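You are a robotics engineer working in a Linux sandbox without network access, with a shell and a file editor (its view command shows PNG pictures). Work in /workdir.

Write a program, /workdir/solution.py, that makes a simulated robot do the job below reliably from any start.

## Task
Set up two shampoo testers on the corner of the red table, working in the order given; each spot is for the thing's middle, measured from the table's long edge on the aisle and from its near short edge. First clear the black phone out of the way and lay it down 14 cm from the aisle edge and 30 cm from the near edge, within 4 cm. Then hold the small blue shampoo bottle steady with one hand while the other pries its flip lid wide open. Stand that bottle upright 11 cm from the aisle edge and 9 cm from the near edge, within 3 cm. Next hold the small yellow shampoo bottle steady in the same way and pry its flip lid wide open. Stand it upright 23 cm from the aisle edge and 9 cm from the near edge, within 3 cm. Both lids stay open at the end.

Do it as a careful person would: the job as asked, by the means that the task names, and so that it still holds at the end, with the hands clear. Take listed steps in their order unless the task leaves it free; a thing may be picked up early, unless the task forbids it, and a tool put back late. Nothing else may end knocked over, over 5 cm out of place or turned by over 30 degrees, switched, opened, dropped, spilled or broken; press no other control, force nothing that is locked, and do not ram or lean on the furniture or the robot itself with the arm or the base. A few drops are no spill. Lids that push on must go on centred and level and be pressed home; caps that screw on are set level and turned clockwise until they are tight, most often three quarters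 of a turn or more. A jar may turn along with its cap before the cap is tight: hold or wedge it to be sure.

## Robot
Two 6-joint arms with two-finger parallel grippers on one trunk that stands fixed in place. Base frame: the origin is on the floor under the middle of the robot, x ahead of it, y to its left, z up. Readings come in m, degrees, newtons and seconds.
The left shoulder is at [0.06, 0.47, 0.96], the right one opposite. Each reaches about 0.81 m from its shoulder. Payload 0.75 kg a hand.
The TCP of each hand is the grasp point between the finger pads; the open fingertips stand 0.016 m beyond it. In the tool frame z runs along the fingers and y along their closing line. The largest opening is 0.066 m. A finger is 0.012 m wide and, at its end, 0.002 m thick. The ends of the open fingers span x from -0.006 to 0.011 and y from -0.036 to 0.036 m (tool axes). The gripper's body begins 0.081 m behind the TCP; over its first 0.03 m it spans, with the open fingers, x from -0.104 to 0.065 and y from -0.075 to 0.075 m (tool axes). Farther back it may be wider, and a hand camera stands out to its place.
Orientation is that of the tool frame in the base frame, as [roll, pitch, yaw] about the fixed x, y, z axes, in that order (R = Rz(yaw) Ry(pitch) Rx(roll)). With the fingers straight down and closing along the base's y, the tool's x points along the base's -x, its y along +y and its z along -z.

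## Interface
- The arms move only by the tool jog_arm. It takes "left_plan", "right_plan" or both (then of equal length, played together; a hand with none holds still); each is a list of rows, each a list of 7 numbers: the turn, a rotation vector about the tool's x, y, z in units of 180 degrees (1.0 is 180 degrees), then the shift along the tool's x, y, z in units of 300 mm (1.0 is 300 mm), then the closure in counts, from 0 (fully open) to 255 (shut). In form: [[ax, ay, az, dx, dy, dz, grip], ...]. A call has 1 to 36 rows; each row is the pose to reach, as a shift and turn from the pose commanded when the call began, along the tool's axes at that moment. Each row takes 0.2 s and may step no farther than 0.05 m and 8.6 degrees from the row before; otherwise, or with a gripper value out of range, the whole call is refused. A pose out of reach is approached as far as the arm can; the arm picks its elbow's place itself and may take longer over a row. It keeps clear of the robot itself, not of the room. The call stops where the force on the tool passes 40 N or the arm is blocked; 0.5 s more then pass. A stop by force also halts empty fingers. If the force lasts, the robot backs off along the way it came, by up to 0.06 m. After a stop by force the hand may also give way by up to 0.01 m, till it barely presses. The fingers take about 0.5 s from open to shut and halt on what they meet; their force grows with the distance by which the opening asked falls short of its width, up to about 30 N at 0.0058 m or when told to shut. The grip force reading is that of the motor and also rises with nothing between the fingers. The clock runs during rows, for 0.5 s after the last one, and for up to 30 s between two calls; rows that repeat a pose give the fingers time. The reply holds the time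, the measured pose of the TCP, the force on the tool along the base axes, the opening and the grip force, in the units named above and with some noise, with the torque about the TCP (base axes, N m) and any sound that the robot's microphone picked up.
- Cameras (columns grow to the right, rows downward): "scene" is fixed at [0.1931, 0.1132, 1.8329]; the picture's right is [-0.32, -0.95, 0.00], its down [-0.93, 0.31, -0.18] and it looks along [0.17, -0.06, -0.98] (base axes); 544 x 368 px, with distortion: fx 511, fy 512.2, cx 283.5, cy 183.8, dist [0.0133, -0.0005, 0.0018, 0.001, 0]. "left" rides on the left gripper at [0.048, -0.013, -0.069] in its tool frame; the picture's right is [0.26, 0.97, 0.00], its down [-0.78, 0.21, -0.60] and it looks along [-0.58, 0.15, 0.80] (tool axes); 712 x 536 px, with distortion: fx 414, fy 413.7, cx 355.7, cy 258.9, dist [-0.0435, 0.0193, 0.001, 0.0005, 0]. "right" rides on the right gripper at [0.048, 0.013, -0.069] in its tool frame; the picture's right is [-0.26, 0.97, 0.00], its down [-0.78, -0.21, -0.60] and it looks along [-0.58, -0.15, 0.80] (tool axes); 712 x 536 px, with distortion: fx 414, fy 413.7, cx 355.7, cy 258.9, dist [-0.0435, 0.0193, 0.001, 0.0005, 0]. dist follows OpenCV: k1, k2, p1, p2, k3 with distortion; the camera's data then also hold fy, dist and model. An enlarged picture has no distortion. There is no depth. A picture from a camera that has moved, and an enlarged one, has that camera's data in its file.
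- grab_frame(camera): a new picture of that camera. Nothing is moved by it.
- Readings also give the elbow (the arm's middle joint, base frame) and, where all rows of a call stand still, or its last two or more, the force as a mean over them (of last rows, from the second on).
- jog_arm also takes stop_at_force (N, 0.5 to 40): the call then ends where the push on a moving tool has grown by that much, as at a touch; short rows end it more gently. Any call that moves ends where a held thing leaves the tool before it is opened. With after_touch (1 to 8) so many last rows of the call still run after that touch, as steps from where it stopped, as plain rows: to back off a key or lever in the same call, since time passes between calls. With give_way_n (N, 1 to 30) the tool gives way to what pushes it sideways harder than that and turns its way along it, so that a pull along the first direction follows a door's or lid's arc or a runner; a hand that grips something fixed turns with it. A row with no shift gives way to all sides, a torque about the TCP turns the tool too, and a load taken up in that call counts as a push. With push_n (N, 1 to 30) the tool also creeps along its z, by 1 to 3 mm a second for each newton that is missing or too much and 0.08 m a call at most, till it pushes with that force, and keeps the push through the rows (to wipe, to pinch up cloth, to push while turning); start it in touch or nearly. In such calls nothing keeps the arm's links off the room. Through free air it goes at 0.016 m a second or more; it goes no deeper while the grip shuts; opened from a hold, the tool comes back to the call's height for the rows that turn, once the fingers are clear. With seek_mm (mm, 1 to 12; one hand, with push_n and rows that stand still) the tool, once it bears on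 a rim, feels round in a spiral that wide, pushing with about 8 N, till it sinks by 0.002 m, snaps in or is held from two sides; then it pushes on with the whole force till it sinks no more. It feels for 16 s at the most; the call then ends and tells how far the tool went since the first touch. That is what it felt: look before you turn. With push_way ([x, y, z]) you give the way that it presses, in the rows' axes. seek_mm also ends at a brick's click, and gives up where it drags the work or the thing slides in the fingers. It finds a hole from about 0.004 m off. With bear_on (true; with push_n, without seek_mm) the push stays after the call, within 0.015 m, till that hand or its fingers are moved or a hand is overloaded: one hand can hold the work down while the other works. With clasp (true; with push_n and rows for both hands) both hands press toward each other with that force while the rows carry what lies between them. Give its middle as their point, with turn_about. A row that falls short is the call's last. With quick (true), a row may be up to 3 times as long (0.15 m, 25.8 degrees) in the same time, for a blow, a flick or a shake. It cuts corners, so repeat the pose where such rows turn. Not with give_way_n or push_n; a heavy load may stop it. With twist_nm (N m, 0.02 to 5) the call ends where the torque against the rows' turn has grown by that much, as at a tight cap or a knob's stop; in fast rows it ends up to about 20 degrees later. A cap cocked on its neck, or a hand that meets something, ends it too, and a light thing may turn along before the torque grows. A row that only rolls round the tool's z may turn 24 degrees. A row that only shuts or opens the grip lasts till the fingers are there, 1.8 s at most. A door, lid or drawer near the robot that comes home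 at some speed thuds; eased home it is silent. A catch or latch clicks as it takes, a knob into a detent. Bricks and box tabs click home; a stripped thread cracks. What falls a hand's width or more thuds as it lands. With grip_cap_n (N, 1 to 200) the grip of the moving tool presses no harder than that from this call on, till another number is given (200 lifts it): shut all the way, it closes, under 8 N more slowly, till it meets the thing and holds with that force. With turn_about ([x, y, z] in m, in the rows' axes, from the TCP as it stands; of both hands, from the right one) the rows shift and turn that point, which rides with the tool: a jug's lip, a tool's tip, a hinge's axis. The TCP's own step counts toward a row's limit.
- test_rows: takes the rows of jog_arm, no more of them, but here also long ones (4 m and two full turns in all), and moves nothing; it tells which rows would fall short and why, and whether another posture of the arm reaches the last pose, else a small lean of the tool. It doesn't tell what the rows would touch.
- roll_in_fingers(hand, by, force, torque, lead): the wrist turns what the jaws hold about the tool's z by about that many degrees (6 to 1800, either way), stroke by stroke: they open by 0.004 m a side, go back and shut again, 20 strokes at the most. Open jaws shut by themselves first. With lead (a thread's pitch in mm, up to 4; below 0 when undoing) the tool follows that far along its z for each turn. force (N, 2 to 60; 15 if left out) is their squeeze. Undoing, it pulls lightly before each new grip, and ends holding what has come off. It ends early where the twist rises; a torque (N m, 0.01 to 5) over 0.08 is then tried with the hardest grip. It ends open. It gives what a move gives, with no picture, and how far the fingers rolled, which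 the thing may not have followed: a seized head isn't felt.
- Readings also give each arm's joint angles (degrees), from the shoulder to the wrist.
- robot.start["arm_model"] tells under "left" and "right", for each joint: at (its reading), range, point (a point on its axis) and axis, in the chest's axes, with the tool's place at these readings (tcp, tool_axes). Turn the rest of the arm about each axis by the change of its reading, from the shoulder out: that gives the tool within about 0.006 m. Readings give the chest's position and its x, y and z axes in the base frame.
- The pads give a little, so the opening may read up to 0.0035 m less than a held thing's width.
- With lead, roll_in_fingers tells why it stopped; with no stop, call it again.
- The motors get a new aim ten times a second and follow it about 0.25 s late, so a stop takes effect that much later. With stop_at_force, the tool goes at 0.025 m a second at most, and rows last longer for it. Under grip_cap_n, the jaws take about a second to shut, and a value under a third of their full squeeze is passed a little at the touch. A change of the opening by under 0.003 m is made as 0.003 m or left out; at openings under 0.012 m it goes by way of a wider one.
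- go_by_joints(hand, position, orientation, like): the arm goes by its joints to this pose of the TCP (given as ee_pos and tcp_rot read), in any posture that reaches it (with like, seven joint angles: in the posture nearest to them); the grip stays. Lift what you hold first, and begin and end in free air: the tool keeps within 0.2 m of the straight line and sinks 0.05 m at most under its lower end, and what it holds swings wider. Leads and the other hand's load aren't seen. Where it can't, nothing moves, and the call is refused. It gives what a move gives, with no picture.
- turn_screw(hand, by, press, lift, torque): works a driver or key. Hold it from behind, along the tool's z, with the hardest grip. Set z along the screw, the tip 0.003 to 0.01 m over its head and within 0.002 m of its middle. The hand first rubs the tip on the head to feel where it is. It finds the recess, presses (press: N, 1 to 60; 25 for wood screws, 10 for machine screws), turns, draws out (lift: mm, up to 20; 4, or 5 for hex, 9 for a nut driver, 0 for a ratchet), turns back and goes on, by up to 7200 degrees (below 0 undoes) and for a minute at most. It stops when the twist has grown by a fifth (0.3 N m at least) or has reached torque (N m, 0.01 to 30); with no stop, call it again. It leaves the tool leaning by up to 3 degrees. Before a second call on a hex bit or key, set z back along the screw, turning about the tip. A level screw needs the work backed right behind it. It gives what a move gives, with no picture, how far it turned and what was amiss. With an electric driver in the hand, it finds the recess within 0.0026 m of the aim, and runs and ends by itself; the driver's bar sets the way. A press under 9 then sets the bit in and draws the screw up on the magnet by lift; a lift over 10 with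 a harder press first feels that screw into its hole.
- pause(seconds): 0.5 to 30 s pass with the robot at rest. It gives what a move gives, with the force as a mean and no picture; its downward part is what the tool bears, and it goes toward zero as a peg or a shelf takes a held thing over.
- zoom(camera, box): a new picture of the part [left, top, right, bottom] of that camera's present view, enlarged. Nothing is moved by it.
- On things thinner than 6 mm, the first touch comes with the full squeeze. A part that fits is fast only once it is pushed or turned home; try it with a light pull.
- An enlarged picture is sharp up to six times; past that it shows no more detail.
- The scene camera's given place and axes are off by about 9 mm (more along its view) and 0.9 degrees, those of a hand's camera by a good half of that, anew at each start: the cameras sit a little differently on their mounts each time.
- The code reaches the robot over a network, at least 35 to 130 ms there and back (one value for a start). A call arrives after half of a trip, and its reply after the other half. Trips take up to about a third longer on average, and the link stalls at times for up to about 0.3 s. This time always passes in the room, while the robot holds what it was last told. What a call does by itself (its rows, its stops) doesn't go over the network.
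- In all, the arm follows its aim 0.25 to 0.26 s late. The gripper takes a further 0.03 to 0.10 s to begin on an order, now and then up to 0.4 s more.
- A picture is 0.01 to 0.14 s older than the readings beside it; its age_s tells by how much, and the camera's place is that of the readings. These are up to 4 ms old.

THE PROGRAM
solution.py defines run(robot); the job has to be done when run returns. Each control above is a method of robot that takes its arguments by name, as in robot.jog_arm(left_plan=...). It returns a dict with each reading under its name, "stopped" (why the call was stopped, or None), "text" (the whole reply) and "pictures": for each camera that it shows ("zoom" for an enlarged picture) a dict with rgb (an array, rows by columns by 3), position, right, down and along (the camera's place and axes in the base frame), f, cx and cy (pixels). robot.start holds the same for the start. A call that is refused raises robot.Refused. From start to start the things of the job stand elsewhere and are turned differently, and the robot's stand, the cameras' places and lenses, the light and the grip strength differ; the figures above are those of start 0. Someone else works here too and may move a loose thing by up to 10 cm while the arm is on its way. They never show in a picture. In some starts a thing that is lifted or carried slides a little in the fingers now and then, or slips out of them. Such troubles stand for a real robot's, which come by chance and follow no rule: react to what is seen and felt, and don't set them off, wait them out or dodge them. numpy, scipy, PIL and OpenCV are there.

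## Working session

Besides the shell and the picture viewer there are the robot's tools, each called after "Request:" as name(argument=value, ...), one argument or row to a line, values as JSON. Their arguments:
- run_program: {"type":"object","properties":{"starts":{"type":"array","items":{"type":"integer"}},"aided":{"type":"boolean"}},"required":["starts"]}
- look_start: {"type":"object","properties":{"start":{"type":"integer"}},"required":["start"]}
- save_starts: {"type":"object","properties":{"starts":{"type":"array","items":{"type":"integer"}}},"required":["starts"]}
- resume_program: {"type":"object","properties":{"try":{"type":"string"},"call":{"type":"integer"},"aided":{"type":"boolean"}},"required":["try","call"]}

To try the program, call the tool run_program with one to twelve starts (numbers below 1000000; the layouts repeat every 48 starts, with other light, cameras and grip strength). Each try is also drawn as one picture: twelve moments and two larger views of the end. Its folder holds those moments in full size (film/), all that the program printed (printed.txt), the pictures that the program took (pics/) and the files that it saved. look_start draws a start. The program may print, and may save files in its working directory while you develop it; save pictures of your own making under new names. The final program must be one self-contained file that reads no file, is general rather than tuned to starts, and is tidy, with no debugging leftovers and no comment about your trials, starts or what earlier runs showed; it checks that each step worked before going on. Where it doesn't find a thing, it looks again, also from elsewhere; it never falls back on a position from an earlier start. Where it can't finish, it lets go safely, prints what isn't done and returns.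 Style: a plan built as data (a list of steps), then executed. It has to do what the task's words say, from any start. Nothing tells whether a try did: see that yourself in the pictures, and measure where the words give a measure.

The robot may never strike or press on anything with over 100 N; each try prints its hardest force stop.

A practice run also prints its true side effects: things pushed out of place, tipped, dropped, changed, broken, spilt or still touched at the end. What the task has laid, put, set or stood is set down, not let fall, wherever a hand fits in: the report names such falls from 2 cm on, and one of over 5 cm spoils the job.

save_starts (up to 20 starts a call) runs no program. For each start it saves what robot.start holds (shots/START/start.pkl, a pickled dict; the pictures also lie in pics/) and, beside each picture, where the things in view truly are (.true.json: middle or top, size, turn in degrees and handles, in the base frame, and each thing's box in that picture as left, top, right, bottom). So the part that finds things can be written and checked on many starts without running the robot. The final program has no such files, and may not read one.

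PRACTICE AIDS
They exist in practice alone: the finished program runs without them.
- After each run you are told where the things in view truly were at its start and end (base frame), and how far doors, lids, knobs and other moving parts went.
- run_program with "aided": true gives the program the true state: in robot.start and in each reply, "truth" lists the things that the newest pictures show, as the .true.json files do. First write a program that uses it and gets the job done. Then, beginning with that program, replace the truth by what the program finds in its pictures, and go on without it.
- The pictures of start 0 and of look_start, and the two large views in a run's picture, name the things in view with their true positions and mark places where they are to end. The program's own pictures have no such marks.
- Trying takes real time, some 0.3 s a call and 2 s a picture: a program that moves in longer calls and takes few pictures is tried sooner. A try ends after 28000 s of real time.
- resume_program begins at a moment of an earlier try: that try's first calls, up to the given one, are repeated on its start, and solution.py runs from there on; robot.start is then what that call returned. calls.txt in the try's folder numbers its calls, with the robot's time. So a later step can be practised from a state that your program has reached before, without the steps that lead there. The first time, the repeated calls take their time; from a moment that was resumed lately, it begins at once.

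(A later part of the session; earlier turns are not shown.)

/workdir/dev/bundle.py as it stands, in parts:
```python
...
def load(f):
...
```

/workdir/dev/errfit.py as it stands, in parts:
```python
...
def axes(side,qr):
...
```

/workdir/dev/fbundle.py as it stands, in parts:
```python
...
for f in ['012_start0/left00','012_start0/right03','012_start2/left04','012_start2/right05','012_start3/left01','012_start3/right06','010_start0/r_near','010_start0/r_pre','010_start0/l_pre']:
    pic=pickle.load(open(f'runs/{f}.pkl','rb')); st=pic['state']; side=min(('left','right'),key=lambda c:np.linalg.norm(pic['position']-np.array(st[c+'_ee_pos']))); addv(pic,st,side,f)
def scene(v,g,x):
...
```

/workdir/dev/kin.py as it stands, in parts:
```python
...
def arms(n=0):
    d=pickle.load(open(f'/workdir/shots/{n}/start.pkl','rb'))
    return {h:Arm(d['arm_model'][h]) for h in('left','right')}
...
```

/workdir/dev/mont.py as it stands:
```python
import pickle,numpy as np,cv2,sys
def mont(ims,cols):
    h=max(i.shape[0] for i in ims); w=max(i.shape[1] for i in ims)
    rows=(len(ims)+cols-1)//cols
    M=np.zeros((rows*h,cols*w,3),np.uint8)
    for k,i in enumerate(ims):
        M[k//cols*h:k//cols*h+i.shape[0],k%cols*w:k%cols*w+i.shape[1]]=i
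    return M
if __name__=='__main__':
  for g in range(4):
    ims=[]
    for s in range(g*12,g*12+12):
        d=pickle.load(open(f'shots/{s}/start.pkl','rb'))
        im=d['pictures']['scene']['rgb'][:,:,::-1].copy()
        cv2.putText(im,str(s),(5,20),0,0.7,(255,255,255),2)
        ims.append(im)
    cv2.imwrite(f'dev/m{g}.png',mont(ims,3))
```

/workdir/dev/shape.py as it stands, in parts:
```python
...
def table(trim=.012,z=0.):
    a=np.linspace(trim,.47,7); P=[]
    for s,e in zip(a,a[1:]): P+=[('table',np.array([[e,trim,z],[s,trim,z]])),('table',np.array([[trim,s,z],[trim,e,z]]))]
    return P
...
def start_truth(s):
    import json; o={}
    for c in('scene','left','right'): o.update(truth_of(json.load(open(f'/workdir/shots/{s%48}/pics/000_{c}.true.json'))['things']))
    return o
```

View /workdir/dev/v.png

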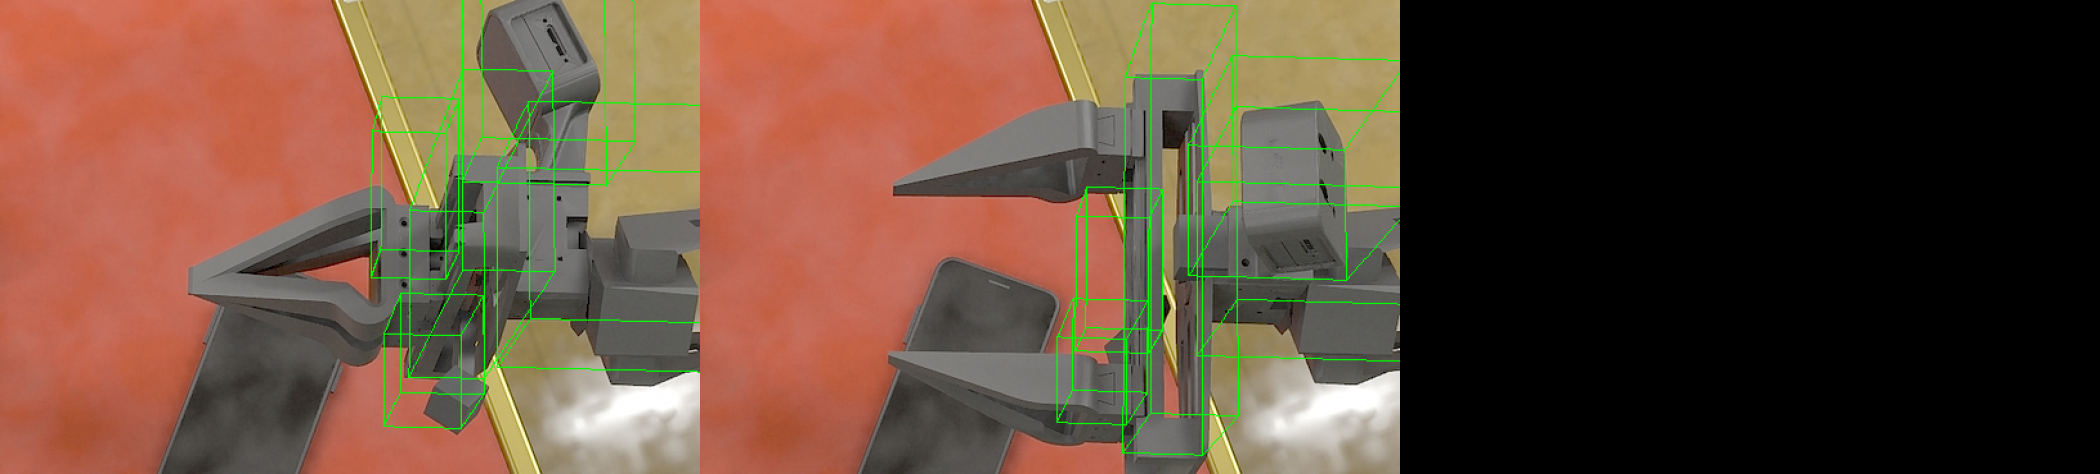

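```bash
mkdir -p /workdir/src; cd /workdir; cat > src/a_head.py <<'EOF'
"""Sets up two shampoo testers on the corner of the red table.

The program fits outline models of the table, the phone, the bottles and its own fingers to the
pictures. One estimate holds the places of the things together with the errors of the cameras and
of the joints, so every look also calibrates the robot. Moves are chosen by a search over grips
and routes that checks reach and clearance.

Lengths are in metres and angles in degrees. A pose is a 4 x 4 matrix in the base frame. A place
is (x, y, yaw) on the table top. A spot is (from the near edge, from the aisle edge).
"""
import itertools
from collections import namedtuple

import cv2
import numpy as np
from scipy.ndimage import maximum_filter
from scipy.spatial.transform import Rotation

Step = namedtuple("Step", "action thing spot words")

PLAN = [
    Step("slide", "phone", (0.30, 0.14), "lay the phone at its spot"),
    Step("open", "blue", (0.09, 0.11), "hold the blue bottle and pry its lid open"),
    Step("stand", "blue", (0.09, 0.11), "stand the blue bottle at its spot"),
    Step("open", "yellow", (0.09, 0.23), "hold the yellow bottle and pry its lid open"),
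    Step("stand", "yellow", (0.09, 0.23), "stand the yellow bottle at its spot"),
]


class Trouble(Exception):
    """Something did not go as expected; the step may be tried again."""


# ---------------------------------------------------------------- geometry

UP = np.array([0.0, 0.0, 1.0])


def wrap(angle):
    return (np.asarray(angle) + 180) % 360 - 180


def heading(angle):
    return np.array([np.cos(np.radians(angle)), np.sin(np.radians(angle)), 0.0])


def shift(x=0.0, y=0.0, z=0.0):
    pose = np.eye(4)
    pose[:3, 3] = x, y, z
    return pose


def turn(x=0.0, y=0.0, z=0.0):
    """The pose of a rotation vector."""
    pose = np.eye(4)
    pose[:3, :3] = cv2.Rodrigues(np.radians([x, y, z]))[0]
    return pose


def turn_of(pose):
    return Rotation.from_matrix(pose[:3, :3]).as_rotvec(degrees=True)


def inverse(pose):
    return np.linalg.inv(pose)


def apply(pose, points):
    return np.asarray(points) @ pose[:3, :3].T + pose[:3, 3]


def pointing(azimuth, pitch, roll=0):
    """The tool pointing along an azimuth, pitched down; at roll 0 its camera is underneath."""
    return turn(z=azimuth) @ turn(y=90 + pitch) @ turn(z=roll)


def line(poses, stride, swivel=7):
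    """Straight ways through the poses in small steps, without the first pose."""
    path = []
    for a, b in zip(poses, poses[1:]):
        way, spin = b[:3, 3] - a[:3, 3], turn_of(inverse(a) @ b)
        count = int(max(1, np.ceil(np.linalg.norm(way) / stride), np.ceil(np.linalg.norm(spin) / swivel)))
        path += [shift(*way * t) @ a @ turn(*spin * t) for t in np.arange(1, count + 1) / count]
    return path


def grid(*axes):
    return np.stack(np.meshgrid(*axes, indexing="ij"), -1).reshape(-1, len(axes)).astype(float)


def oval(half_x, half_y, z, power, count=24):
    angles = np.arange(count) * 2 * np.pi / count
    unit = np.c_[np.cos(angles), np.sin(angles)]
    return np.c_[np.sign(unit) * abs(unit) ** (2 / power) * [half_x, half_y], np.full(count, z)]


# ---------------------------------------------------------------- shapes

COLOURS = {
    "red": (160, 40, 30), "black": (28, 28, 28), "navy": (22, 22, 55), "cyan": (75, 155, 195),
    "yellow": (170, 130, 15), "brown": (110, 70, 35), "grey": (35, 35, 35), "white": (190, 185, 180),
}
KINDS = list(COLOURS)

# A bottle's x is its wide axis; the lid's tab points along -y and its hinge lies at +y.
# Sections are (height, half width, half thickness) in millimetres.
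Bottle = namedtuple("Bottle", "body lid power sections lid_top")
BOTTLES = {
    "blue": Bottle("navy", "cyan", 3.05,
                   [(0, 26, 14), (40, 29.1, 19), (110, 33.8, 19.6), (148, 34.7, 19.5), (159, 32, 18.3),
                    (162, 24.4, 16.6), (180, 22.2, 15.3)], (20.5, 13.8)),
    "yellow": Bottle("yellow", "brown", 2.25,
                     [(0, 29, 18.8), (25, 32.8, 20.2), (65, 32.7, 20.1), (110, 28.3, 19.7), (140, 24.2, 17.3),
                      (152, 24.6, 18), (170, 20.7, 15)], (19, 13.3)),
}
LID_THICKNESS = 0.010
LID_POWER = 2.6
HINGE = 0.015
TAB = ((-0.008, 0.008), (-0.018, -0.014), (0.006, 0.008))
PHONE = np.array([0.074, 0.154, 0.009])
PHONE_CORNER = 0.012
TRIM = 0.021
THINGS = ("phone", *BOTTLES)

FULL_OPENING = 0.066
FINGERTIP = np.array([0.004, 0.0, 0.0156])
# Sections of a finger: (z, x from, x to, inner face, outer face), the faces counted from the pad.
FINGER = ((0.0156, -0.0011, 0.0088, -0.0005, 0.0012), (-0.055, -0.026, 0.023, 0.0062, 0.0318))
# The rail, the bracket opposite the camera, the camera and the wrist, in the tool's axes.
HAND_BOXES = (
    ((-0.033, 0.033), (-0.075, 0.075), (-0.111, -0.081)),
    ((-0.110, -0.030), (-0.024, 0.024), (-0.150, -0.097)),
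    ((0.030, 0.066), (-0.028, 0.028), (-0.095, -0.066)),
    ((-0.036, 0.036), (-0.034, 0.034), (-0.225, -0.111)),
)

# From the table's corner: the free part of the top, and the goods, the step and the controller.
FREE_TOP = ((0.0, 0.46), (0.0, 0.40))
FURNISHING = (
    ((0.075, 0.29), (0.38, 1.2), (-0.1, 0.08)),
    ((0.29, 1.0), (0.32, 1.2), (-0.1, 0.075)),
    ((0.46, 0.60), (0.04, 0.22), (-0.1, 0.07)),
)
ROBOT_BOARD = ((-0.3, 0.18), (-0.7, 0.7), (0.0, 0.83))


def neck_height(name):
    return BOTTLES[name].sections[-1][0] / 1000


def lid_pose(name, angle):
    """The frame of the lid's underside in the bottle's frame."""
    return shift(0, HINGE, neck_height(name)) @ turn(x=-angle) @ shift(y=-HINGE)


def convex_parts(name):
    """A thing as (colour, corner points) in its own frame; a bottle's last two are lid and tab."""
    if name == "phone":
        arc = np.array([heading(a)[:2] for a in np.linspace(0, 90, 5)])
        quarter = PHONE[:2] / 2 + PHONE_CORNER * (arc - 1)
        rim = np.concatenate([quarter * signs for signs in grid((1, -1), (1, -1))])
        return [("black", np.concatenate([np.insert(rim, 2, z, 1) for z in (0.001, PHONE[2] - 0.001)]))]
    bottle = BOTTLES[name]
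    sections = np.array(bottle.sections) / 1000
    rings = [oval(a, b, z, bottle.power) for z, a, b in sections[:-1]]
    rings.append(oval(*sections[-1, 1:], sections[-1, 0], LID_POWER))
    lid = np.r_[rings[-1] * [1, 1, 0], oval(*np.array(bottle.lid_top) / 1000, LID_THICKNESS, LID_POWER)]
    return [(bottle.body, np.r_[a, b]) for a, b in zip(rings, rings[1:])] + [(bottle.lid, lid), (bottle.lid, grid(*TAB))]


PARTS = {name: convex_parts(name) for name in THINGS}
TABLE_EDGES = [("red", np.array(ends)) for a, b in itertools.pairwise(np.linspace(TRIM, 0.45, 7))
               for ends in ([(b, TRIM, 0), (a, TRIM, 0)], [(TRIM, a, 0), (TRIM, b, 0)])]


def finger_corners(opening):
    return [np.concatenate([grid((x0, x1), (side * (opening / 2 + inner), side * (opening / 2 + outer)), (z,))
                            for z, x0, x1, inner, outer in FINGER]) for side in (1, -1)]


EOF
cat > src/b_arm.py <<'EOF'
# ---------------------------------------------------------------- arms

class Link:
    """The robot's controls, with the newest readings."""

    def __init__(self, robot):
        self.robot = robot
        self.readings = dict(robot.start)

    def call(self, control, **arguments):
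        try:
            reply = getattr(self.robot, control)(**arguments)
        except self.robot.Refused as refusal:
            raise Trouble(f"{control} was refused: {refusal}") from None
        self.readings.update(reply)
        return reply


class Arm:
    """One arm: its kinematics, and moves in true poses that allow for its soft, sticky joints.

    The joint angles are those of the six turning joints, in the sense of a right arm.
    """

    def __init__(self, link, side):
        self.link, self.side = link, side
        model, chest = link.readings["arm_model"][side], link.readings["chest position"]
        points = np.array(model["point"]) + chest
        sense = round(model["axis"][0][2])
        self.senses = np.array([sense, 1, 1, sense, 1, sense])
        self.shoulder = points[1]
        upper_arm = points[3] - points[1]
        self.upper_length = np.linalg.norm(upper_arm)
        self.fore_length = np.linalg.norm(points[5] - points[3])
        self.hand_length = np.linalg.norm(np.array(model["tcp"]) + chest - points[5])
        lean = np.degrees(np.arctan2(upper_arm @ heading(sense * model["at"][0]), upper_arm[2]))
        self.crook = lean - model["at"][1]
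        self.limits = np.delete(np.array(model["range"]), 2, 0)
        self.mount = inverse(self.read_pose()) @ camera_pose(link.readings["pictures"][side])
        self.error = np.zeros(9)            # offsets of the joints, then of the shoulder
        self.trim = np.zeros((2, 6))        # learnt lag of each joint, going down and going up
        self.aim = self.read_pose()
        self.closure = 0

    def read(self, key):
        return self.link.readings[f"{self.side}_{key}"]

    def read_pose(self):
        pose = shift(*self.read("ee_pos"))
        pose[:3, :3] = Rotation.from_euler("xyz", self.read("tcp_rot"), degrees=True).as_matrix()
        return pose

    def flipped(self):
        return self.read("joint angles")[5] < 0

    def elbow_and_wrist(self, joints):
        out = heading(joints[0])
        upper, fore = np.radians([joints[1] + self.crook, joints[1] + joints[2]])
        elbow = self.shoulder + self.upper_length * (np.sin(upper) * out + np.cos(upper) * UP)
        return elbow, elbow + self.fore_length * (np.sin(fore) * out + np.cos(fore) * UP)

    def forward(self, joints):
        forearm = turn(z=joints[0]) @ turn(y=joints[1] + joints[2])
        hand = turn(z=joints[3]) @ turn(y=joints[4]) @ turn(z=joints[5]) @ shift(z=self.hand_length)
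        return shift(*self.elbow_and_wrist(joints)[1]) @ forearm @ hand

    def solve(self, pose, flipped):
        """The joint angles for a pose; out of reach, those of the stretched arm."""
        x, y, z = pose[:3, 3] - self.hand_length * pose[:3, 2] - self.shoulder
        upper, fore = self.upper_length, self.fore_length
        bend = np.arccos(np.clip((x * x + y * y + z * z - upper ** 2 - fore ** 2) / (2 * upper * fore), -1, 1))
        lean = np.arctan2(np.hypot(x, y), z) - np.arctan2(fore * np.sin(bend), upper + fore * np.cos(bend))
        base, lean, bend = np.degrees([np.arctan2(y, x), lean, bend])
        hand = (turn(z=base) @ turn(y=lean + bend)).T @ pose
        a, b, c = np.degrees([np.arctan2(hand[1, 2], hand[0, 2]), np.arccos(np.clip(hand[2, 2], -1, 1)),
                              np.arctan2(hand[2, 1], -hand[2, 0])])
        wrist = wrap([a + 180, -b, c + 180]) if flipped else [a, b, c]
        return np.array([base, lean - self.crook, bend + self.crook, *wrist])

    def joints(self):
        return self.solve(self.read_pose(), self.flipped())

    def true_pose(self, joints, error=None):
        error = self.error if error is None else error
        return shift(*error[6:9]) @ self.forward(joints + error[:6])

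    def pose(self):
        return self.true_pose(self.joints())

    def joints_for(self, pose, flipped):
        """What the joints must read for the tool to be truly at the pose."""
        return self.solve(shift(*-self.error[6:]) @ pose, flipped) - self.error[:6]

    def manages(self, path, flipped):
        """Whether the arm can follow the path well inside its limits, its wrist never straight."""
        joints = np.array([self.joints_for(pose, flipped) for pose in path])
        inside = (joints > self.limits[:, 0] + 6).all() and (joints < self.limits[:, 1] - 6).all()
        smooth = (abs(np.diff(joints, axis=0)) < 60).all()
        return inside and smooth and joints[:, 2].min() > self.crook + 13 and abs(joints[:, 4]).min() > 15

    def command(self, joints, way):
        """The pose to command so that joints that come along `way` (-1, 0 or 1 each) stop there."""
        elbow, wrist = self.elbow_and_wrist(joints)
        centre = 0.25 * elbow + 0.35 * wrist + 0.4 * self.forward(joints)[:3, 3]
        lever = (centre - self.shoulder) @ heading(joints[0])
        falling = np.array([0.15, 6.4 * lever, 0.9, 0, 0, 0]) + self.trim[0]
        rising = np.array([-0.15, 0.05, -0.1, 0, 0, 0]) + self.trim[1]
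        return self.forward(joints - (falling * (1 - way) + rising * (1 + way)) / 2)

    def send(self, aims):
        aims = line([self.aim, *aims], 0.048, 8.3)
        for first in range(0, len(aims), 36):
            batch = aims[first:first + 36]
            steps = [inverse(self.aim) @ aim for aim in batch]
            rows = [[*(turn_of(step) / 180).tolist(), *(step[:3, 3] / 0.3).tolist(), self.closure] for step in steps]
            reply = self.link.call("jog_arm", **{f"{self.side}_plan": rows})
            self.aim = batch[-1]
            if reply["stopped"] or "out of reach" in reply["text"]:
                self.aim = self.command(self.joints(), np.zeros(6))
                raise Trouble(f"the {self.side} arm stopped: {reply['stopped'] or 'out of reach'}")

    def follow(self, path, free=False):
        """Moves along the poses, one a row. In free air, what it misses the end by is learnt."""
        last, way, aims = self.joints(), np.zeros(6), []
        for pose in path:
            joints = self.joints_for(pose, self.flipped())
            moved = abs(joints - last) > 0.07
            way, last = np.where(moved, np.sign(joints - last), way), np.where(moved, joints, last)
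            aims.append(self.command(joints, way))
        self.send(aims + [aims[-1], aims[-1], self.command(joints, np.zeros(6))])
        if free:
            self.trim += 0.5 * np.clip(self.joints() - joints, -0.4, 0.4) * [way < 0, way > 0]

    def move(self, *poses, stride=0.025, free=False):
        self.follow(line([self.pose(), *poses], stride), free)

    def settle(self, pose, stride=0.025):
        """Moves through free air to a pose, and corrects until the tool is there."""
        for _ in range(4):
            self.move(pose, stride=stride, free=True)
            if np.linalg.norm(self.pose()[:3, 3] - pose[:3, 3]) < 0.0012:
                break

    def swing(self, joints):
        aim = self.command(joints, np.zeros(6))
        angles = Rotation.from_matrix(aim[:3, :3]).as_euler("xyz", degrees=True)
        reply = self.link.call("go_by_joints", hand=self.side, position=aim[:3, 3].tolist(),
                               orientation=angles.tolist(), like=np.insert(joints * self.senses, 2, 0).tolist())
        self.aim = aim
        if reply["stopped"]:
            self.aim = self.command(self.joints(), np.zeros(6))
            raise Trouble(f"the {self.side} arm stopped: {reply['stopped']}")

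    def fingers(self, opening):
        closure = int(round(255 * (1 - opening / FULL_OPENING)))
        if closure != self.closure:
            self.closure = closure
            self.send([self.aim] * 4)

    def links(self, joints):
        """The upper arm and the forearm as (from, to, half thickness)."""
        elbow, wrist = self.elbow_and_wrist(joints)
        return (self.shoulder, elbow, 0.045), (elbow, wrist, 0.035)


EOF
cat > src/c_view.py <<'EOF'
# ---------------------------------------------------------------- pictures

def camera_pose(picture):
    pose = shift(*picture["position"])
    pose[:3, :3] = np.array([picture["right"], picture["down"], picture["along"]]).T
    return pose


def tint(rgb):
    """Colour as two hue axes and a weak brightness axis, so that shade matters little."""
    red, green, blue = np.moveaxis(np.log(np.asarray(rgb, np.float32) + 8), -1, 0)
    return np.stack([red - green, blue - green, 0.35 * (red + green + blue) / 3], -1)


TINTS = tint(list(COLOURS.values()))
Part = namedtuple("Part", "owner kind points")      # an owner of None only hides what is behind it
Outline = namedtuple("Outline", "owners kinds ends share pixels normals")


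class View:
    """A picture of one camera. Points are given in the camera's own axes."""

    def __init__(self, camera, picture):
        self.camera = camera
        self.stated_pose = camera_pose(picture)
        self.rgb = cv2.GaussianBlur(picture["rgb"].astype(np.float32), (0, 0), 0.8)
        self.size = np.array(self.rgb.shape[1::-1])
        self.focus = np.array([picture["f"], picture.get("fy", picture["f"])])
        self.centre = np.array([picture["cx"], picture["cy"]])
        self.distortion = picture.get("dist", np.zeros(5))

    def project(self, points):
        k1, k2, p1, p2, _ = self.distortion
        flat = points[..., :2] / np.maximum(points[..., 2:], 1e-3)
        square = np.minimum((flat * flat).sum(-1, keepdims=True), 1.6)
        swell = 1 + k1 * square + k2 * square ** 2 + 2 * (flat @ [p2, p1])[..., None]
        return (flat * swell + square * [p2, p1]) * self.focus + self.centre

    def pick(self, image, pixels):
        index = np.clip(np.round(pixels), 0, self.size - 1).astype(int)
        return image[index[..., 1], index[..., 0]]

    def colour_shares(self):
        """For each named colour, a picture of how likely each pixel is to have it."""
        weights = np.exp(-((tint(self.rgb)[..., None, :] - TINTS) ** 2).sum(-1) / 0.18)
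        return dict(zip(KINDS, np.moveaxis(weights / (weights.sum(-1, keepdims=True) + 0.01), -1, 0)))

    def paint(self, parts):
        """The parts from far to near with their hulls, and which of them each pixel shows."""
        order = sorted((n for n, part in enumerate(parts) if part.points[:, 2].min() > 0.005),
                       key=lambda n: -np.inf if len(parts[n].points) == 2 else -np.linalg.norm(parts[n].points.mean(0)))
        shown, hulls = np.full(self.size[::-1], -1, np.int16), []
        for layer, n in enumerate(order):
            pixels = np.clip(self.project(parts[n].points), -2e4, 2e4)
            if len(pixels) == 2:
                hulls.append(np.array([0, 1]))
                continue
            hull = cv2.convexHull(pixels.astype(np.float32), returnPoints=False)[:, 0]
            cv2.fillConvexPoly(shown, np.round(pixels[hull] * 8).astype(np.int32), layer, shift=3)
            hulls.append(np.r_[hull, hull[0]])
        return order, hulls, shown

    def outline(self, parts, spacing=5):
        """Points along the visible borders of the parts, each between two of their corners."""
        order, hulls, shown = self.paint(parts)
        firsts = np.cumsum([0] + [len(part.points) for part in parts])
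        corners = np.concatenate([part.points for part in parts])
        rows = [np.zeros((0, 4))]
        for layer, (n, hull) in enumerate(zip(order, hulls)):
            if parts[n].owner:
                hull = hull + firsts[n]
                run = np.r_[0, np.cumsum(np.linalg.norm(np.diff(self.project(corners[hull]), axis=0), axis=1))]
                marks = np.arange(spacing / 2, min(run[-1], 6000), spacing)
                side = np.searchsorted(run, marks) - 1
                share = (marks - run[side]) / (run[side + 1] - run[side])
                rows.append(np.c_[hull[side], hull[side + 1], np.full(len(side), layer), share])
        rows = np.concatenate(rows)
        ends, layers, share = rows[:, :2].astype(int), rows[:, 2].astype(int), rows[:, 3:]
        start, end = corners[ends[:, 0]], corners[ends[:, 1]]
        share = share * start[:, 2:] / (share * start[:, 2:] + (1 - share) * end[:, 2:])
        pixels = self.project(start + share * (end - start))
        along = self.project(start + (share + 0.01) * (end - start)) - pixels
        normals = along[:, ::-1] * [1, -1] / (np.linalg.norm(along, axis=1, keepdims=True) + 1e-9)

        kinds = np.array([KINDS.index(parts[n].kind) for n in order] + [-1])
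        owners = np.array([parts[n].owner or "" for n in order] + [""])
        inside, outside = (self.pick(shown, pixels + k * normals) for k in (-1.5, 2))
        border = (kinds[inside] == kinds[layers]) & (kinds[outside] != kinds[layers]) & (outside < layers)
        keep = np.where(owners[layers] == "table", (inside < 0) & (outside < 0), border)
        robot = cv2.dilate((kinds[shown] == KINDS.index("grey")).astype(np.uint8), np.ones((13, 13), np.uint8))
        keep &= (owners[layers] == "fingers") | (self.pick(robot, pixels) == 0)
        keep &= ((pixels > 4) & (pixels < self.size - 5)).all(1)
        return Outline(*(column[keep] for column in (owners[layers], kinds[layers], ends, share, pixels, normals)))

    def edges(self, outline, span):
        """Across each outline point: where edges lie, and how well each suits the part's colour."""
        steps = np.arange(-span - 4, span + 5)
        across = outline.pixels[:, None] + steps[:, None] * outline.normals[:, None]
        along = (outline.normals[:, ::-1] * [1, -1])[:, None]
        rgb = np.mean([cv2.remap(self.rgb, (across + k * along).astype(np.float32), None, cv2.INTER_LINEAR,
                                 borderMode=cv2.BORDER_REPLICATE) for k in (-1.5, 0, 1.5)], 0)
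        slope = np.linalg.norm(rgb[:, 2:] - rgb[:, :-2], axis=2)
        before, here, after = slope[:, 2:-4], slope[:, 3:-3], slope[:, 4:-2]
        peak = (here >= before) & (here > after)
        offsets = steps[4:-4] + peak * 0.5 * (before - after) / np.minimum(before + after - 2 * here, -1e-6)
        unlike = np.linalg.norm(tint(rgb) - TINTS[outline.kinds][:, None], axis=2)
        inside, outside = unlike[:, 1:-7], unlike[:, 7:-1]
        contrast = np.clip(here / (0.12 * rgb[:, 4:-4].mean(2) + 3) - 0.25, 0, 1)
        return offsets, peak * contrast * np.clip(4 * (outside - inside) + 0.1, 0, 1) / (1 + (inside / 0.7) ** 4)


Fit = namedtuple("Fit", "values information outline found")


def fit_outlines(view, model, prior, information, start, spans):
    """Adjusts the values until the outlines of model(values) lie on edges of the picture.

    `prior` and `information` tell what is known beforehand; `spans` are the shrinking search widths.
    """
    values, nudges = np.array(start), np.diag(0.02 / np.sqrt(np.diag(information)))
    for span in spans:
        outline = view.outline(model(values))
        if len(outline.pixels) < 10:
            return Fit(prior, information, outline, np.zeros(len(outline.pixels)))
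        offsets, strength = view.edges(outline, span)
        corners = np.array([np.concatenate([part.points for part in model(values + nudge)]) for nudge in nudges])
        points = corners[:, outline.ends[:, 0]] * (1 - outline.share) + corners[:, outline.ends[:, 1]] * outline.share
        slopes = ((view.project(points) - outline.pixels) * outline.normals).sum(2).T / np.diag(nudges)
        change = np.zeros(len(values))
        for blur in np.geomspace(span / 2, max(span / 6, 1), 8):
            pull = strength * np.exp(-0.5 * ((offsets - (slopes @ change)[:, None]) / blur) ** 2)
            total = pull.sum(1)
            found = total / (total + 0.15)
            weighted = slopes.T * found / (3 * blur) ** 2
            gained = weighted @ slopes
            targets = (pull * offsets).sum(1) / (total + 1e-9)
            change = np.linalg.solve(information + gained, weighted @ targets - information @ (values - prior))
        values += change
    return Fit(values, information + gained, outline, found)


def support(fit, *owners):
    """The share of the owners' outline that lies on edges; None if too little of it is in view."""
    own = np.isin(fit.outline.owners, owners)
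    return fit.found[own].mean() if own.sum() >= 15 else None


EOF
```

```text
(no output)
```

```bash
cd /workdir; cat > src/d_world.py <<'EOF'
# ---------------------------------------------------------------- what the robot knows

# How far each value may be off before it is seen. The table and the things have
# (x, y, yaw, height, lean about x, lean about y, lid angle); a zero is never estimated.
DOUBTS = {
    "table": (0.02, 0.02, 1.0, 0.004, 0, 0, 0),
    "scene camera": (0.006, 0.006, 0.010, 0.8, 0.8, 0.8),
    "left camera": (0.0045,) * 3 + (0.4,) * 3,
    "right camera": (0.0045,) * 3 + (0.4,) * 3,
    "left arm": (0.6, 0.6, 0.6, 2.0, 1.5, 2.0) + (0.003,) * 3,
    "right arm": (0.6, 0.6, 0.6, 2.0, 1.5, 2.0) + (0.003,) * 3,
    "shake": (0.0007,) * 3 + (0.12,) * 3,
    **{name: (0,) * 7 for name in THINGS},
}
STANDING = (0.008, 0.008, 8, 0, 0, 0, 0)
HELD = (0.003, 0.003, 3, 0.002, 1.5, 1.5, 0)
TABLE_HEIGHT = 0.75
YAW, HEIGHT, LID = 2, 3, 6
SEEN = 0.42         # share of its outline that must lie on edges for a thing to count as seen
SPANS = (36, 22, 13, 8, 5)


def search_pattern(name):
    """Colours expected at points of a thing, as (weight, colour, points), and the yaws to try."""
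    if name == "table":
        run = np.linspace(0.03, 0.33, 14)
        strips = [np.r_[grid(run, across, (0,)), grid(across, run, (0,))] for across in ((0.028, 0.036), (0.014, 0.004))]
        return [(1, "red", strips[0]), (-1, "red", strips[1])], np.arange(-6, 7, 2)
    if name == "phone":
        inner, outer = (oval(*PHONE[:2] / 2 + gap, PHONE[2], 6, 32) for gap in (-0.006, 0.007))
        return [(-1, "red", np.r_[inner, inner[::2] * [0.4, 0.4, 1]]), (1, "red", outer)], np.arange(0, 180, 10)
    bottle, top = BOTTLES[name], neck_height(name) + LID_THICKNESS
    body = np.concatenate([oval(0.021, 0.011, z, 2, 6) for z in (0.03, 0.07, 0.11)])
    return [(1, bottle.lid, np.r_[oval(0.015, 0.009, top, 2, 10), [[0, 0, top]]]),
            (-1, bottle.lid, oval(0.028, 0.022, top, 2, 14)),
            (0.5, bottle.body, body), (-0.5, "red", body)], np.arange(0, 180, 30)


class World:
    """One joint estimate of the table, the things and the robot's own errors."""

    def __init__(self, link, arms):
        self.link, self.arms = link, arms
        ends = np.cumsum([len(doubt) for doubt in DOUBTS.values()])
        self.index = {name: np.arange(end - len(doubt), end) for (name, doubt), end in zip(DOUBTS.items(), ends)}
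        self.values = np.zeros(ends[-1])
        self.covariance = np.diag(np.concatenate(list(DOUBTS.values())) ** 2)
        self.known = []
        self.tab_votes = dict.fromkeys(BOTTLES, 0.0)
        self.random = np.random.default_rng(0)

    def __getitem__(self, name):
        return self.values[self.index[name]]

    def place(self, name):
        return self[name][:3]

    def frame(self, place):
        """The pose of something that stands at a place."""
        return shift(place[0], place[1], TABLE_HEIGHT + self["table"][HEIGHT]) @ turn(z=place[2])

    def pose(self, name, values=None):
        values = self.values if values is None else values
        x, y, yaw, height, lean_x, lean_y, _ = values[self.index[name]]
        below = 0 if name == "table" else values[self.index["table"][HEIGHT]]
        return shift(x, y, TABLE_HEIGHT + below + height) @ turn(lean_x, lean_y) @ turn(z=yaw)

    def point(self, spot):
        return apply(self.pose("table"), [*spot, 0])[:2]

    def expect(self, name, doubt, place=None):
        """Forgets how sure a thing's pose was; with a place, takes it to stand there."""
        index = self.index[name]
        self.covariance[index] = self.covariance[:, index] = 0
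        self.covariance[index, index] = np.square(doubt)
        if place is not None:
            self.values[index[:LID]] = *place, 0, 0, 0

    # -- pictures against the estimate

    def picture(self, camera, points=None):
        """A new view; with points, enlarged to show them all."""
        if points is None:
            return View(camera, self.link.call("grab_frame", camera=camera)["pictures"][camera])
        whole = View(camera, self.link.readings_picture(camera))
        pixels = whole.project(apply(inverse(self.camera(whole, self.values)), points))
        share = np.clip((np.ptp(pixels, axis=0) / whole.size).max(), 1 / 6, 1)
        half = share * whole.size / 2
        middle = np.clip((pixels.min(0) + pixels.max(0)) / 2, half, whole.size - half)
        box = np.round(np.r_[middle - half, middle + half]).astype(int).tolist()
        return View(camera, self.link.call("zoom", camera=camera, box=box)["pictures"]["zoom"])

    def camera(self, view, values):
        """Where the view's camera truly is."""
        error = values[self.index[f"{view.camera} camera"]]
        pose = view.stated_pose
        if view.camera in self.arms:
            arm, shake = self.arms[view.camera], values[self.index["shake"]]
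            joints = arm.solve(pose @ inverse(arm.mount), arm.flipped())
            tool = arm.true_pose(joints, values[self.index[f"{arm.side} arm"]])
            pose = tool @ shift(*shake[:3]) @ turn(*shake[3:]) @ arm.mount
        return pose @ shift(*error[:3]) @ turn(*error[3:])

    def robot_parts(self, view):
        """What of the robot may hide things from the view, in the base frame."""
        shapes = []
        for arm in self.arms.values():
            if arm.side != view.camera:
                hand = finger_corners(arm.read("grip_width")) + [grid(*box) for box in HAND_BOXES]
                shapes += [apply(arm.pose(), corners) for corners in hand]
                shapes += [(np.array([a, b])[:, None] + grid(*[(-half, half)] * 3)).reshape(-1, 3)
                           for a, b, half in arm.links(arm.joints())]
        return shapes

    def parts(self, view, values, names, robot):
        """The named things and the robot as they would appear in the view."""
        to_camera = inverse(self.camera(view, values))
        parts = [Part(None, "grey", apply(to_camera, shape)) for shape in robot]
        for name in names:
            shapes = TABLE_EDGES if name == "table" else PARTS[name]
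            poses = [to_camera @ self.pose(name, values)] * len(shapes)
            if name in BOTTLES:
                poses[-2:] = [poses[0] @ lid_pose(name, values[self.index[name][LID]])] * 2
            parts += [Part(name, kind, apply(pose, points)) for (kind, points), pose in zip(shapes, poses)]
        if view.camera in self.arms:
            arm, error = self.arms[view.camera], values[self.index[f"{view.camera} camera"]]
            to_lens = inverse(arm.mount @ shift(*error[:3]) @ turn(*error[3:]))
            parts += [Part("fingers" if arm.closure == 0 else None, "grey", apply(to_lens, corners))
                      for corners in finger_corners(arm.read("grip_width"))]
        return parts

    def fit(self, view, names, blocks, start=None, spans=SPANS):
        """Fits the values of the blocks to the view; returns their index and the fit."""
        free = np.concatenate([self.index[block] for block in blocks])
        free = free[np.diag(self.covariance)[free] > 0]
        robot = self.robot_parts(view)

        def model(some):
            values = self.values.copy()
            values[free] = some
            return self.parts(view, values, names, robot)

        start = self.values if start is None else start
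        information = np.linalg.inv(self.covariance[np.ix_(free, free)])
        return free, fit_outlines(view, model, self.values[free], information, start[free], spans)

    def learn(self, view, guesses=1):
        """Updates the estimate from a view. Returns how well each known thing's outline was found."""
        self.expect("shake", DOUBTS["shake"])
        self.values[self.index["shake"]] = 0
        robot = [f"{view.camera} camera"] + ([f"{view.camera} arm", "shake"] if view.camera in self.arms else [])
        fits = []
        for guess in range(guesses):
            start = self.random.multivariate_normal(self.values, self.covariance) if guess else None
            free, fit = self.fit(view, self.known, robot + self.known, start)
            fits.append(fit)
            if min(support(fit, name) or 1 for name in [*self.known, "fingers"]) > 0.55:
                break
        fit = max(fits, key=lambda fit: sum(support(fit, name) or 0 for name in [*self.known, "fingers"]))
        found = {name: support(fit, name) for name in self.known}
        seen = [name for name in self.known if (found[name] or 0) >= SEEN]
        if not seen:
            return found
        if any(share is not None and share < SEEN for share in found.values()):
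            start = self.values.copy()
            start[free] = fit.values
            seen += [name for name in self.known if found[name] is None]
            free, fit = self.fit(view, seen, robot + seen, start, SPANS[2:])
        gain = self.covariance[:, free] @ np.linalg.inv(self.covariance[np.ix_(free, free)])
        self.values += gain @ (fit.values - self.values[free])
        self.covariance += gain @ (np.linalg.inv(fit.information) - self.covariance[np.ix_(free, free)]) @ gain.T
        self.covariance = (self.covariance + self.covariance.T) / 2
        for arm in self.arms.values():
            arm.error = self[f"{arm.side} arm"]
        for name in BOTTLES:
            if (found.get(name) or 0) >= SEEN and self[name][LID] == 0:
                self.vote_on_tab(view, name)
        return found

    def lid_evidence(self, view, name, field, options):
        """For each option of one value of a bottle: the lid-coloured area that its lid covers, in cm²."""
        lid, robot = BOTTLES[name].lid, self.robot_parts(view)
        likeness, areas = view.colour_shares()[lid] - 0.5, []
        for option in options:
            values = self.values.copy()
            values[self.index[name][field]] = option
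            parts = self.parts(view, values, self.known, robot)
            order, _, shown = view.paint(parts)
            areas.append(likeness[np.isin(shown, [layer for layer, n in enumerate(order) if parts[n].kind == lid])].sum())
        depth = (inverse(self.camera(view, self.values)) @ self.pose(name) @ lid_pose(name, 0))[2, 3]
        return np.array(areas) * (100 * depth / view.focus[0]) ** 2

    def vote_on_tab(self, view, name):
        """A shut bottle looks the same turned half round, but for the tab of its lid."""
        yaw = self[name][YAW]
        as_is, turned = self.lid_evidence(view, name, YAW, (yaw, yaw + 180))
        self.tab_votes[name] += as_is - turned
        if self.tab_votes[name] < 0:
            self.tab_votes[name] *= -1
            self.values[self.index[name][YAW]] = wrap(yaw + 180)

    def search(self, view, name):
        """Looks for the table's corner, or for a thing anywhere on the table. True if found."""
        pattern, yaws = search_pattern(name)
        if name == "table":
            xs, ys = np.arange(0.12, 0.5, 0.005), np.arange(-0.4, 0.15, 0.005)
        else:
            xs, ys = (corner + np.arange(*ends, 0.005) for corner, ends in zip(self["table"], FREE_TOP))
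        shares, to_camera = view.colour_shares(), inverse(self.camera(view, self.values))
        origins = apply(to_camera, grid(xs, ys, (self.pose("table")[2, 3],)))[:, None]
        scores = np.array([sum(weight * view.pick(shares[kind], view.project(
            origins + points @ (to_camera @ turn(z=yaw))[:3, :3].T)).mean(1) for weight, kind, points in pattern)
            for yaw in yaws]).reshape(len(yaws), len(xs), len(ys))
        best = scores.max(0)
        peaks = sorted(zip(*np.nonzero(best == maximum_filter(best, 7))), key=lambda peak: -best[peak])[:4]

        names = [known for known in self.known if known != name] + [name]
        doubt, before, trials = DOUBTS[name] if name == "table" else (0.02, 0.02, 20, 0, 0, 0, 0), self[name], []
        for i, j in peaks:
            self.expect(name, doubt, (xs[i], ys[j], yaws[scores[:, i, j].argmax()]))
            _, fit = self.fit(view, names, [name], spans=SPANS[2:])
            if (support(fit, name) or 0) >= SEEN and best[i, j] > 0.3:
                trials.append((support(fit, name) + best[i, j], *fit.values[:3]))
        self.values[self.index[name]] = before
        self.known = names if trials else names[:-1]
        if trials:
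            self.expect(name, doubt, max(trials)[1:])
            self.tab_votes[name] = 0.0
        return bool(trials)


EOF
cat > dev/test_search.py <<'EOF'
import sys,pickle,time,json; sys.path.insert(0,'/workdir/dev')
from shape import start_truth
from mont import mont
exec(''.join(open(f'/workdir/src/{n}.py').read() for n in('a_head','b_arm','c_view','d_world')))
np.set_printoptions(precision=1,suppress=True,linewidth=170)
class R: pass
for s in range(int(sys.argv[1]),int(sys.argv[2])):
    r=R(); r.start=pickle.load(open(f'shots/{s}/start.pkl','rb')); L=Link(r); A={k:Arm(L,k) for k in('left','right')}; W=World(L,A); T=start_truth(s)
    pic=dict(r.start['pictures']['scene']); z=2; pic['rgb']=cv2.resize(pic['rgb'],None,fx=z,fy=z,interpolation=cv2.INTER_CUBIC)
    for k in('f','fy'): pic[k]=pic[k]*z
    for k in('cx','cy'): pic[k]=pic[k]*z+(z-1)/2
    v=View('scene',pic); t=time.time()
    ok=[W.search(v,n) for n in('table',*THINGS)]; f=W.learn(v); out=''
    for n in THINGS:
        if n in W.known and n in T:
            e=(inverse(W.pose('table'))@W.pose(n))[:2,3]-(T[n][:2]-T['table'][:2]); out+=f" {n[0]} {np.linalg.norm(e)*1000:4.1f} {wrap(2*(W[n][2]-W['table'][2]-T[n][2]))/2:5.1f} {f[n] or 0:.2f}"
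        else: out+=f' {n[0]} ---------------'
    print(s,(W['table'][:2]-T['table'][:2])*1000,round(f.get('table') or 0,2),out,round(time.time()-t,1))
EOF
export OMP_NUM_THREADS=1; (python3 dev/test_search.py 0 24 > /tmp/a.txt & python3 dev/test_search.py 24 48 > /tmp/b.txt; wait); cat /tmp/a.txt /tmp/b.txt
```

```text
0 [-12.    0.8] 0.82  p  3.8   1.1 0.72 b  2.9  -0.2 0.60 y  2.7   0.7 0.66 3.8
1 [-8.6 -3.1] 0.86  p  2.0  -0.4 0.80 b  2.1  -1.4 0.72 y  4.2   1.3 0.65 3.9
2 [-12.3   2.7] 0.84  p  3.8   0.9 0.76 b  2.3   2.8 0.68 y  3.0  -1.1 0.48 3.7
3 [-11.5  -6.9] 0.85  p  1.7   0.5 0.85 b  2.7   1.7 0.62 y  1.4   0.7 0.58 3.6
4 [11.  -8.2] 0.86  p  1.5   0.3 0.83 b  2.7  -3.7 0.69 y  3.9  -2.9 0.64 3.7
5 [-4.5 -8.5] 0.84  p  0.3   0.7 0.82 b  2.4  -2.0 0.57 y --------------- 3.5
6 [ 22.3 -11.6] 0.77  p  0.2   0.5 0.76 b  3.5   2.8 0.66 y  3.4  -7.2 0.66 3.7
7 [-7.7  0.2] 0.82  p  3.3   0.5 0.81 b  3.5   3.5 0.65 y  3.4  -1.1 0.70 3.7
8 [7.  6.9] 0.85  p  1.8   0.6 0.79 b  2.1  -1.7 0.64 y  3.4   6.9 0.58 3.8
9 [ -1.8 -12.4] 0.85  p  1.2   0.6 0.83 b  0.5   1.2 0.69 y  0.2  -0.6 0.68 3.8
10 [ 2.6 -2.8] 0.84  p  1.5   0.4 0.76 b  1.6  -0.5 0.81 y  1.2 -10.0 0.46 3.7
11 [-16.4   4.7] 0.79  p  1.3   0.1 0.80 b  1.8   1.7 0.63 y  2.8  -6.9 0.48 3.5
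12 [11.1  2.1] 0.83  p  1.1  -0.2 0.83 b  2.0  -0.7 0.72 y  1.0   1.7 0.63 3.5
13 [  4.7 -14.7] 0.82  p  2.6   0.5 0.78 b  4.0   0.6 0.61 y  4.1  55.7 0.41 3.5
14 [  8.7 -10.6] 0.83  p  3.0   1.0 0.84 b  5.1   1.8 0.68 y 13.7  -2.0 0.54 3.6
15 [-4.8 -1.8] 0.81  p  2.4   0.1 0.81 b  3.6   0.9 0.68 y  3.7  -3.4 0.68 3.7
16 [ 16.3 -12.1] 0.77  p  0.9   0.3 0.79 b  3.4   3.4 0.64 y --------------- 3.5
17 [-7.8 -5.4] 0.77  p  3.6   0.9 0.78 b  3.6   2.8 0.65 y  2.4  -0.0 0.61 3.8
18 [18.8 17.9] 0.85  p  1.4   0.3 0.82 b  5.6  -1.1 0.63 y --------------- 3.6
19 [-3.1  3.2] 0.81  p  0.8   0.8 0.83 b  0.9   0.2 0.70 y  3.6  -5.8 0.57 3.8
20 [ 1.5 -7.9] 0.83  p  1.2  -0.6 0.78 b  0.8  -0.8 0.65 y  1.0  -1.7 0.66 3.8
21 [-16.1  -1. ] 0.81  p  2.6   0.1 0.82 b  2.6   2.2 0.62 y  1.6   2.9 0.70 3.8
22 [23.8  6.9] 0.79  p  1.3  -0.2 0.77 b  4.6  -0.2 0.65 y  3.9  -0.5 0.66 3.6
23 [  3.1 -19.2] 0.84  p  2.8   1.0 0.72 b  2.2   1.2 0.64 y  0.8   4.8 0.59 3.6
24 [-11.7   3.1] 0.84  p  1.3   0.7 0.79 b  1.5  -0.0 0.75 y --------------- 3.5
25 [-10.5  39.1] 0.64  p 10.6   1.0 0.73 b 10.9   1.3 0.62 y  9.5   3.0 0.64 3.8
26 [-15.8 132.3] 0.47  p 240.8 -36.3 0.72 b 126.5  -0.8 0.74 y 128.1   4.4 0.64 3.6
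27 [-1.4 -5.1] 0.84  p  3.3   0.3 0.83 b  2.0   0.9 0.63 y  2.3  -1.8 0.58 3.8
28 [-20.4  11.5] 0.86  p  0.9  -0.5 0.82 b  1.6   0.0 0.66 y  2.7   1.2 0.58 3.8
29 [ -5.4 -14.3] 0.69  p  5.4   1.5 0.79 b  5.2   2.8 0.67 y  2.9   6.9 0.55 3.8
30 [-13.  -15.6] 0.77  p  0.5  -0.3 0.83 b  2.2   2.5 0.69 y  1.8   2.1 0.67 3.6
31 [10.7  4.2] 0.82  p  0.1  -0.0 0.79 b  1.6   1.5 0.72 y  2.4   2.6 0.65 3.7
32 [ 1.7 -0.1] 0.84  p  2.6   0.2 0.77 b  0.3   4.6 0.67 y  3.1  -1.9 0.69 3.6
33 [ 27.9 -22.4] 0.81  p  3.2   0.9 0.80 b  6.2   2.1 0.67 y  6.2   8.0 0.57 3.7
34 [-10.1  17.4] 0.86  p  2.4   1.2 0.76 b  0.7   0.9 0.63 y  2.1  -6.9 0.52 3.7
35 [ 1.  21.9] 0.85  p  0.9   0.2 0.76 b  1.6  -0.4 0.74 y  1.7  -7.5 0.48 3.7
36 [ -5.4 -12.2] 0.79  p  0.7  -0.0 0.82 b  1.7   2.2 0.71 y  3.3   1.8 0.66 3.5
37 [16.1  3. ] 0.81  p  2.3  -0.0 0.78 b  2.5  -1.7 0.70 y  1.9  -3.1 0.52 3.5
38 [11.7 -8. ] 0.79  p  1.8   0.0 0.83 b  0.7   2.0 0.63 y  3.2  -0.6 0.64 3.6
39 [23.1  8.7] 0.84  p  1.2   0.2 0.77 b  2.6   3.1 0.64 y  4.8   1.7 0.57 3.7
40 [16.1  0.4] 0.82  p  2.8  -0.2 0.83 b  2.0  23.9 0.46 y  1.2  -4.9 0.61 3.7
41 [1.3 5.6] 0.82  p  5.4   0.1 0.78 b  5.2   1.2 0.66 y  5.7   0.4 0.62 3.7
42 [-9.   4.2] 0.83  p  1.4  -0.1 0.80 b  2.2   0.4 0.64 y  2.5  -2.2 0.53 3.7
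43 [11.2  4.3] 0.8  p  1.3   0.1 0.80 b  1.8   3.5 0.61 y  1.5   2.1 0.70 3.7
44 [-2.7  7.8] 0.75  p  0.9   0.2 0.82 b  5.1   1.7 0.52 y  5.0  -1.5 0.58 3.7
45 [1.9 0.1] 0.84  p  0.6  -0.3 0.82 b  2.1   2.8 0.65 y  3.0   1.5 0.59 3.7
46 [-5.6 -5.8] 0.83  p  2.1   1.1 0.76 b  0.5  -0.1 0.73 y  3.8  -0.1 0.62 3.6
47 [-3.8 -5.7] 0.84  p  1.3  -0.1 0.83 b  0.5  -0.0 0.72 y --------------- 3.4
```

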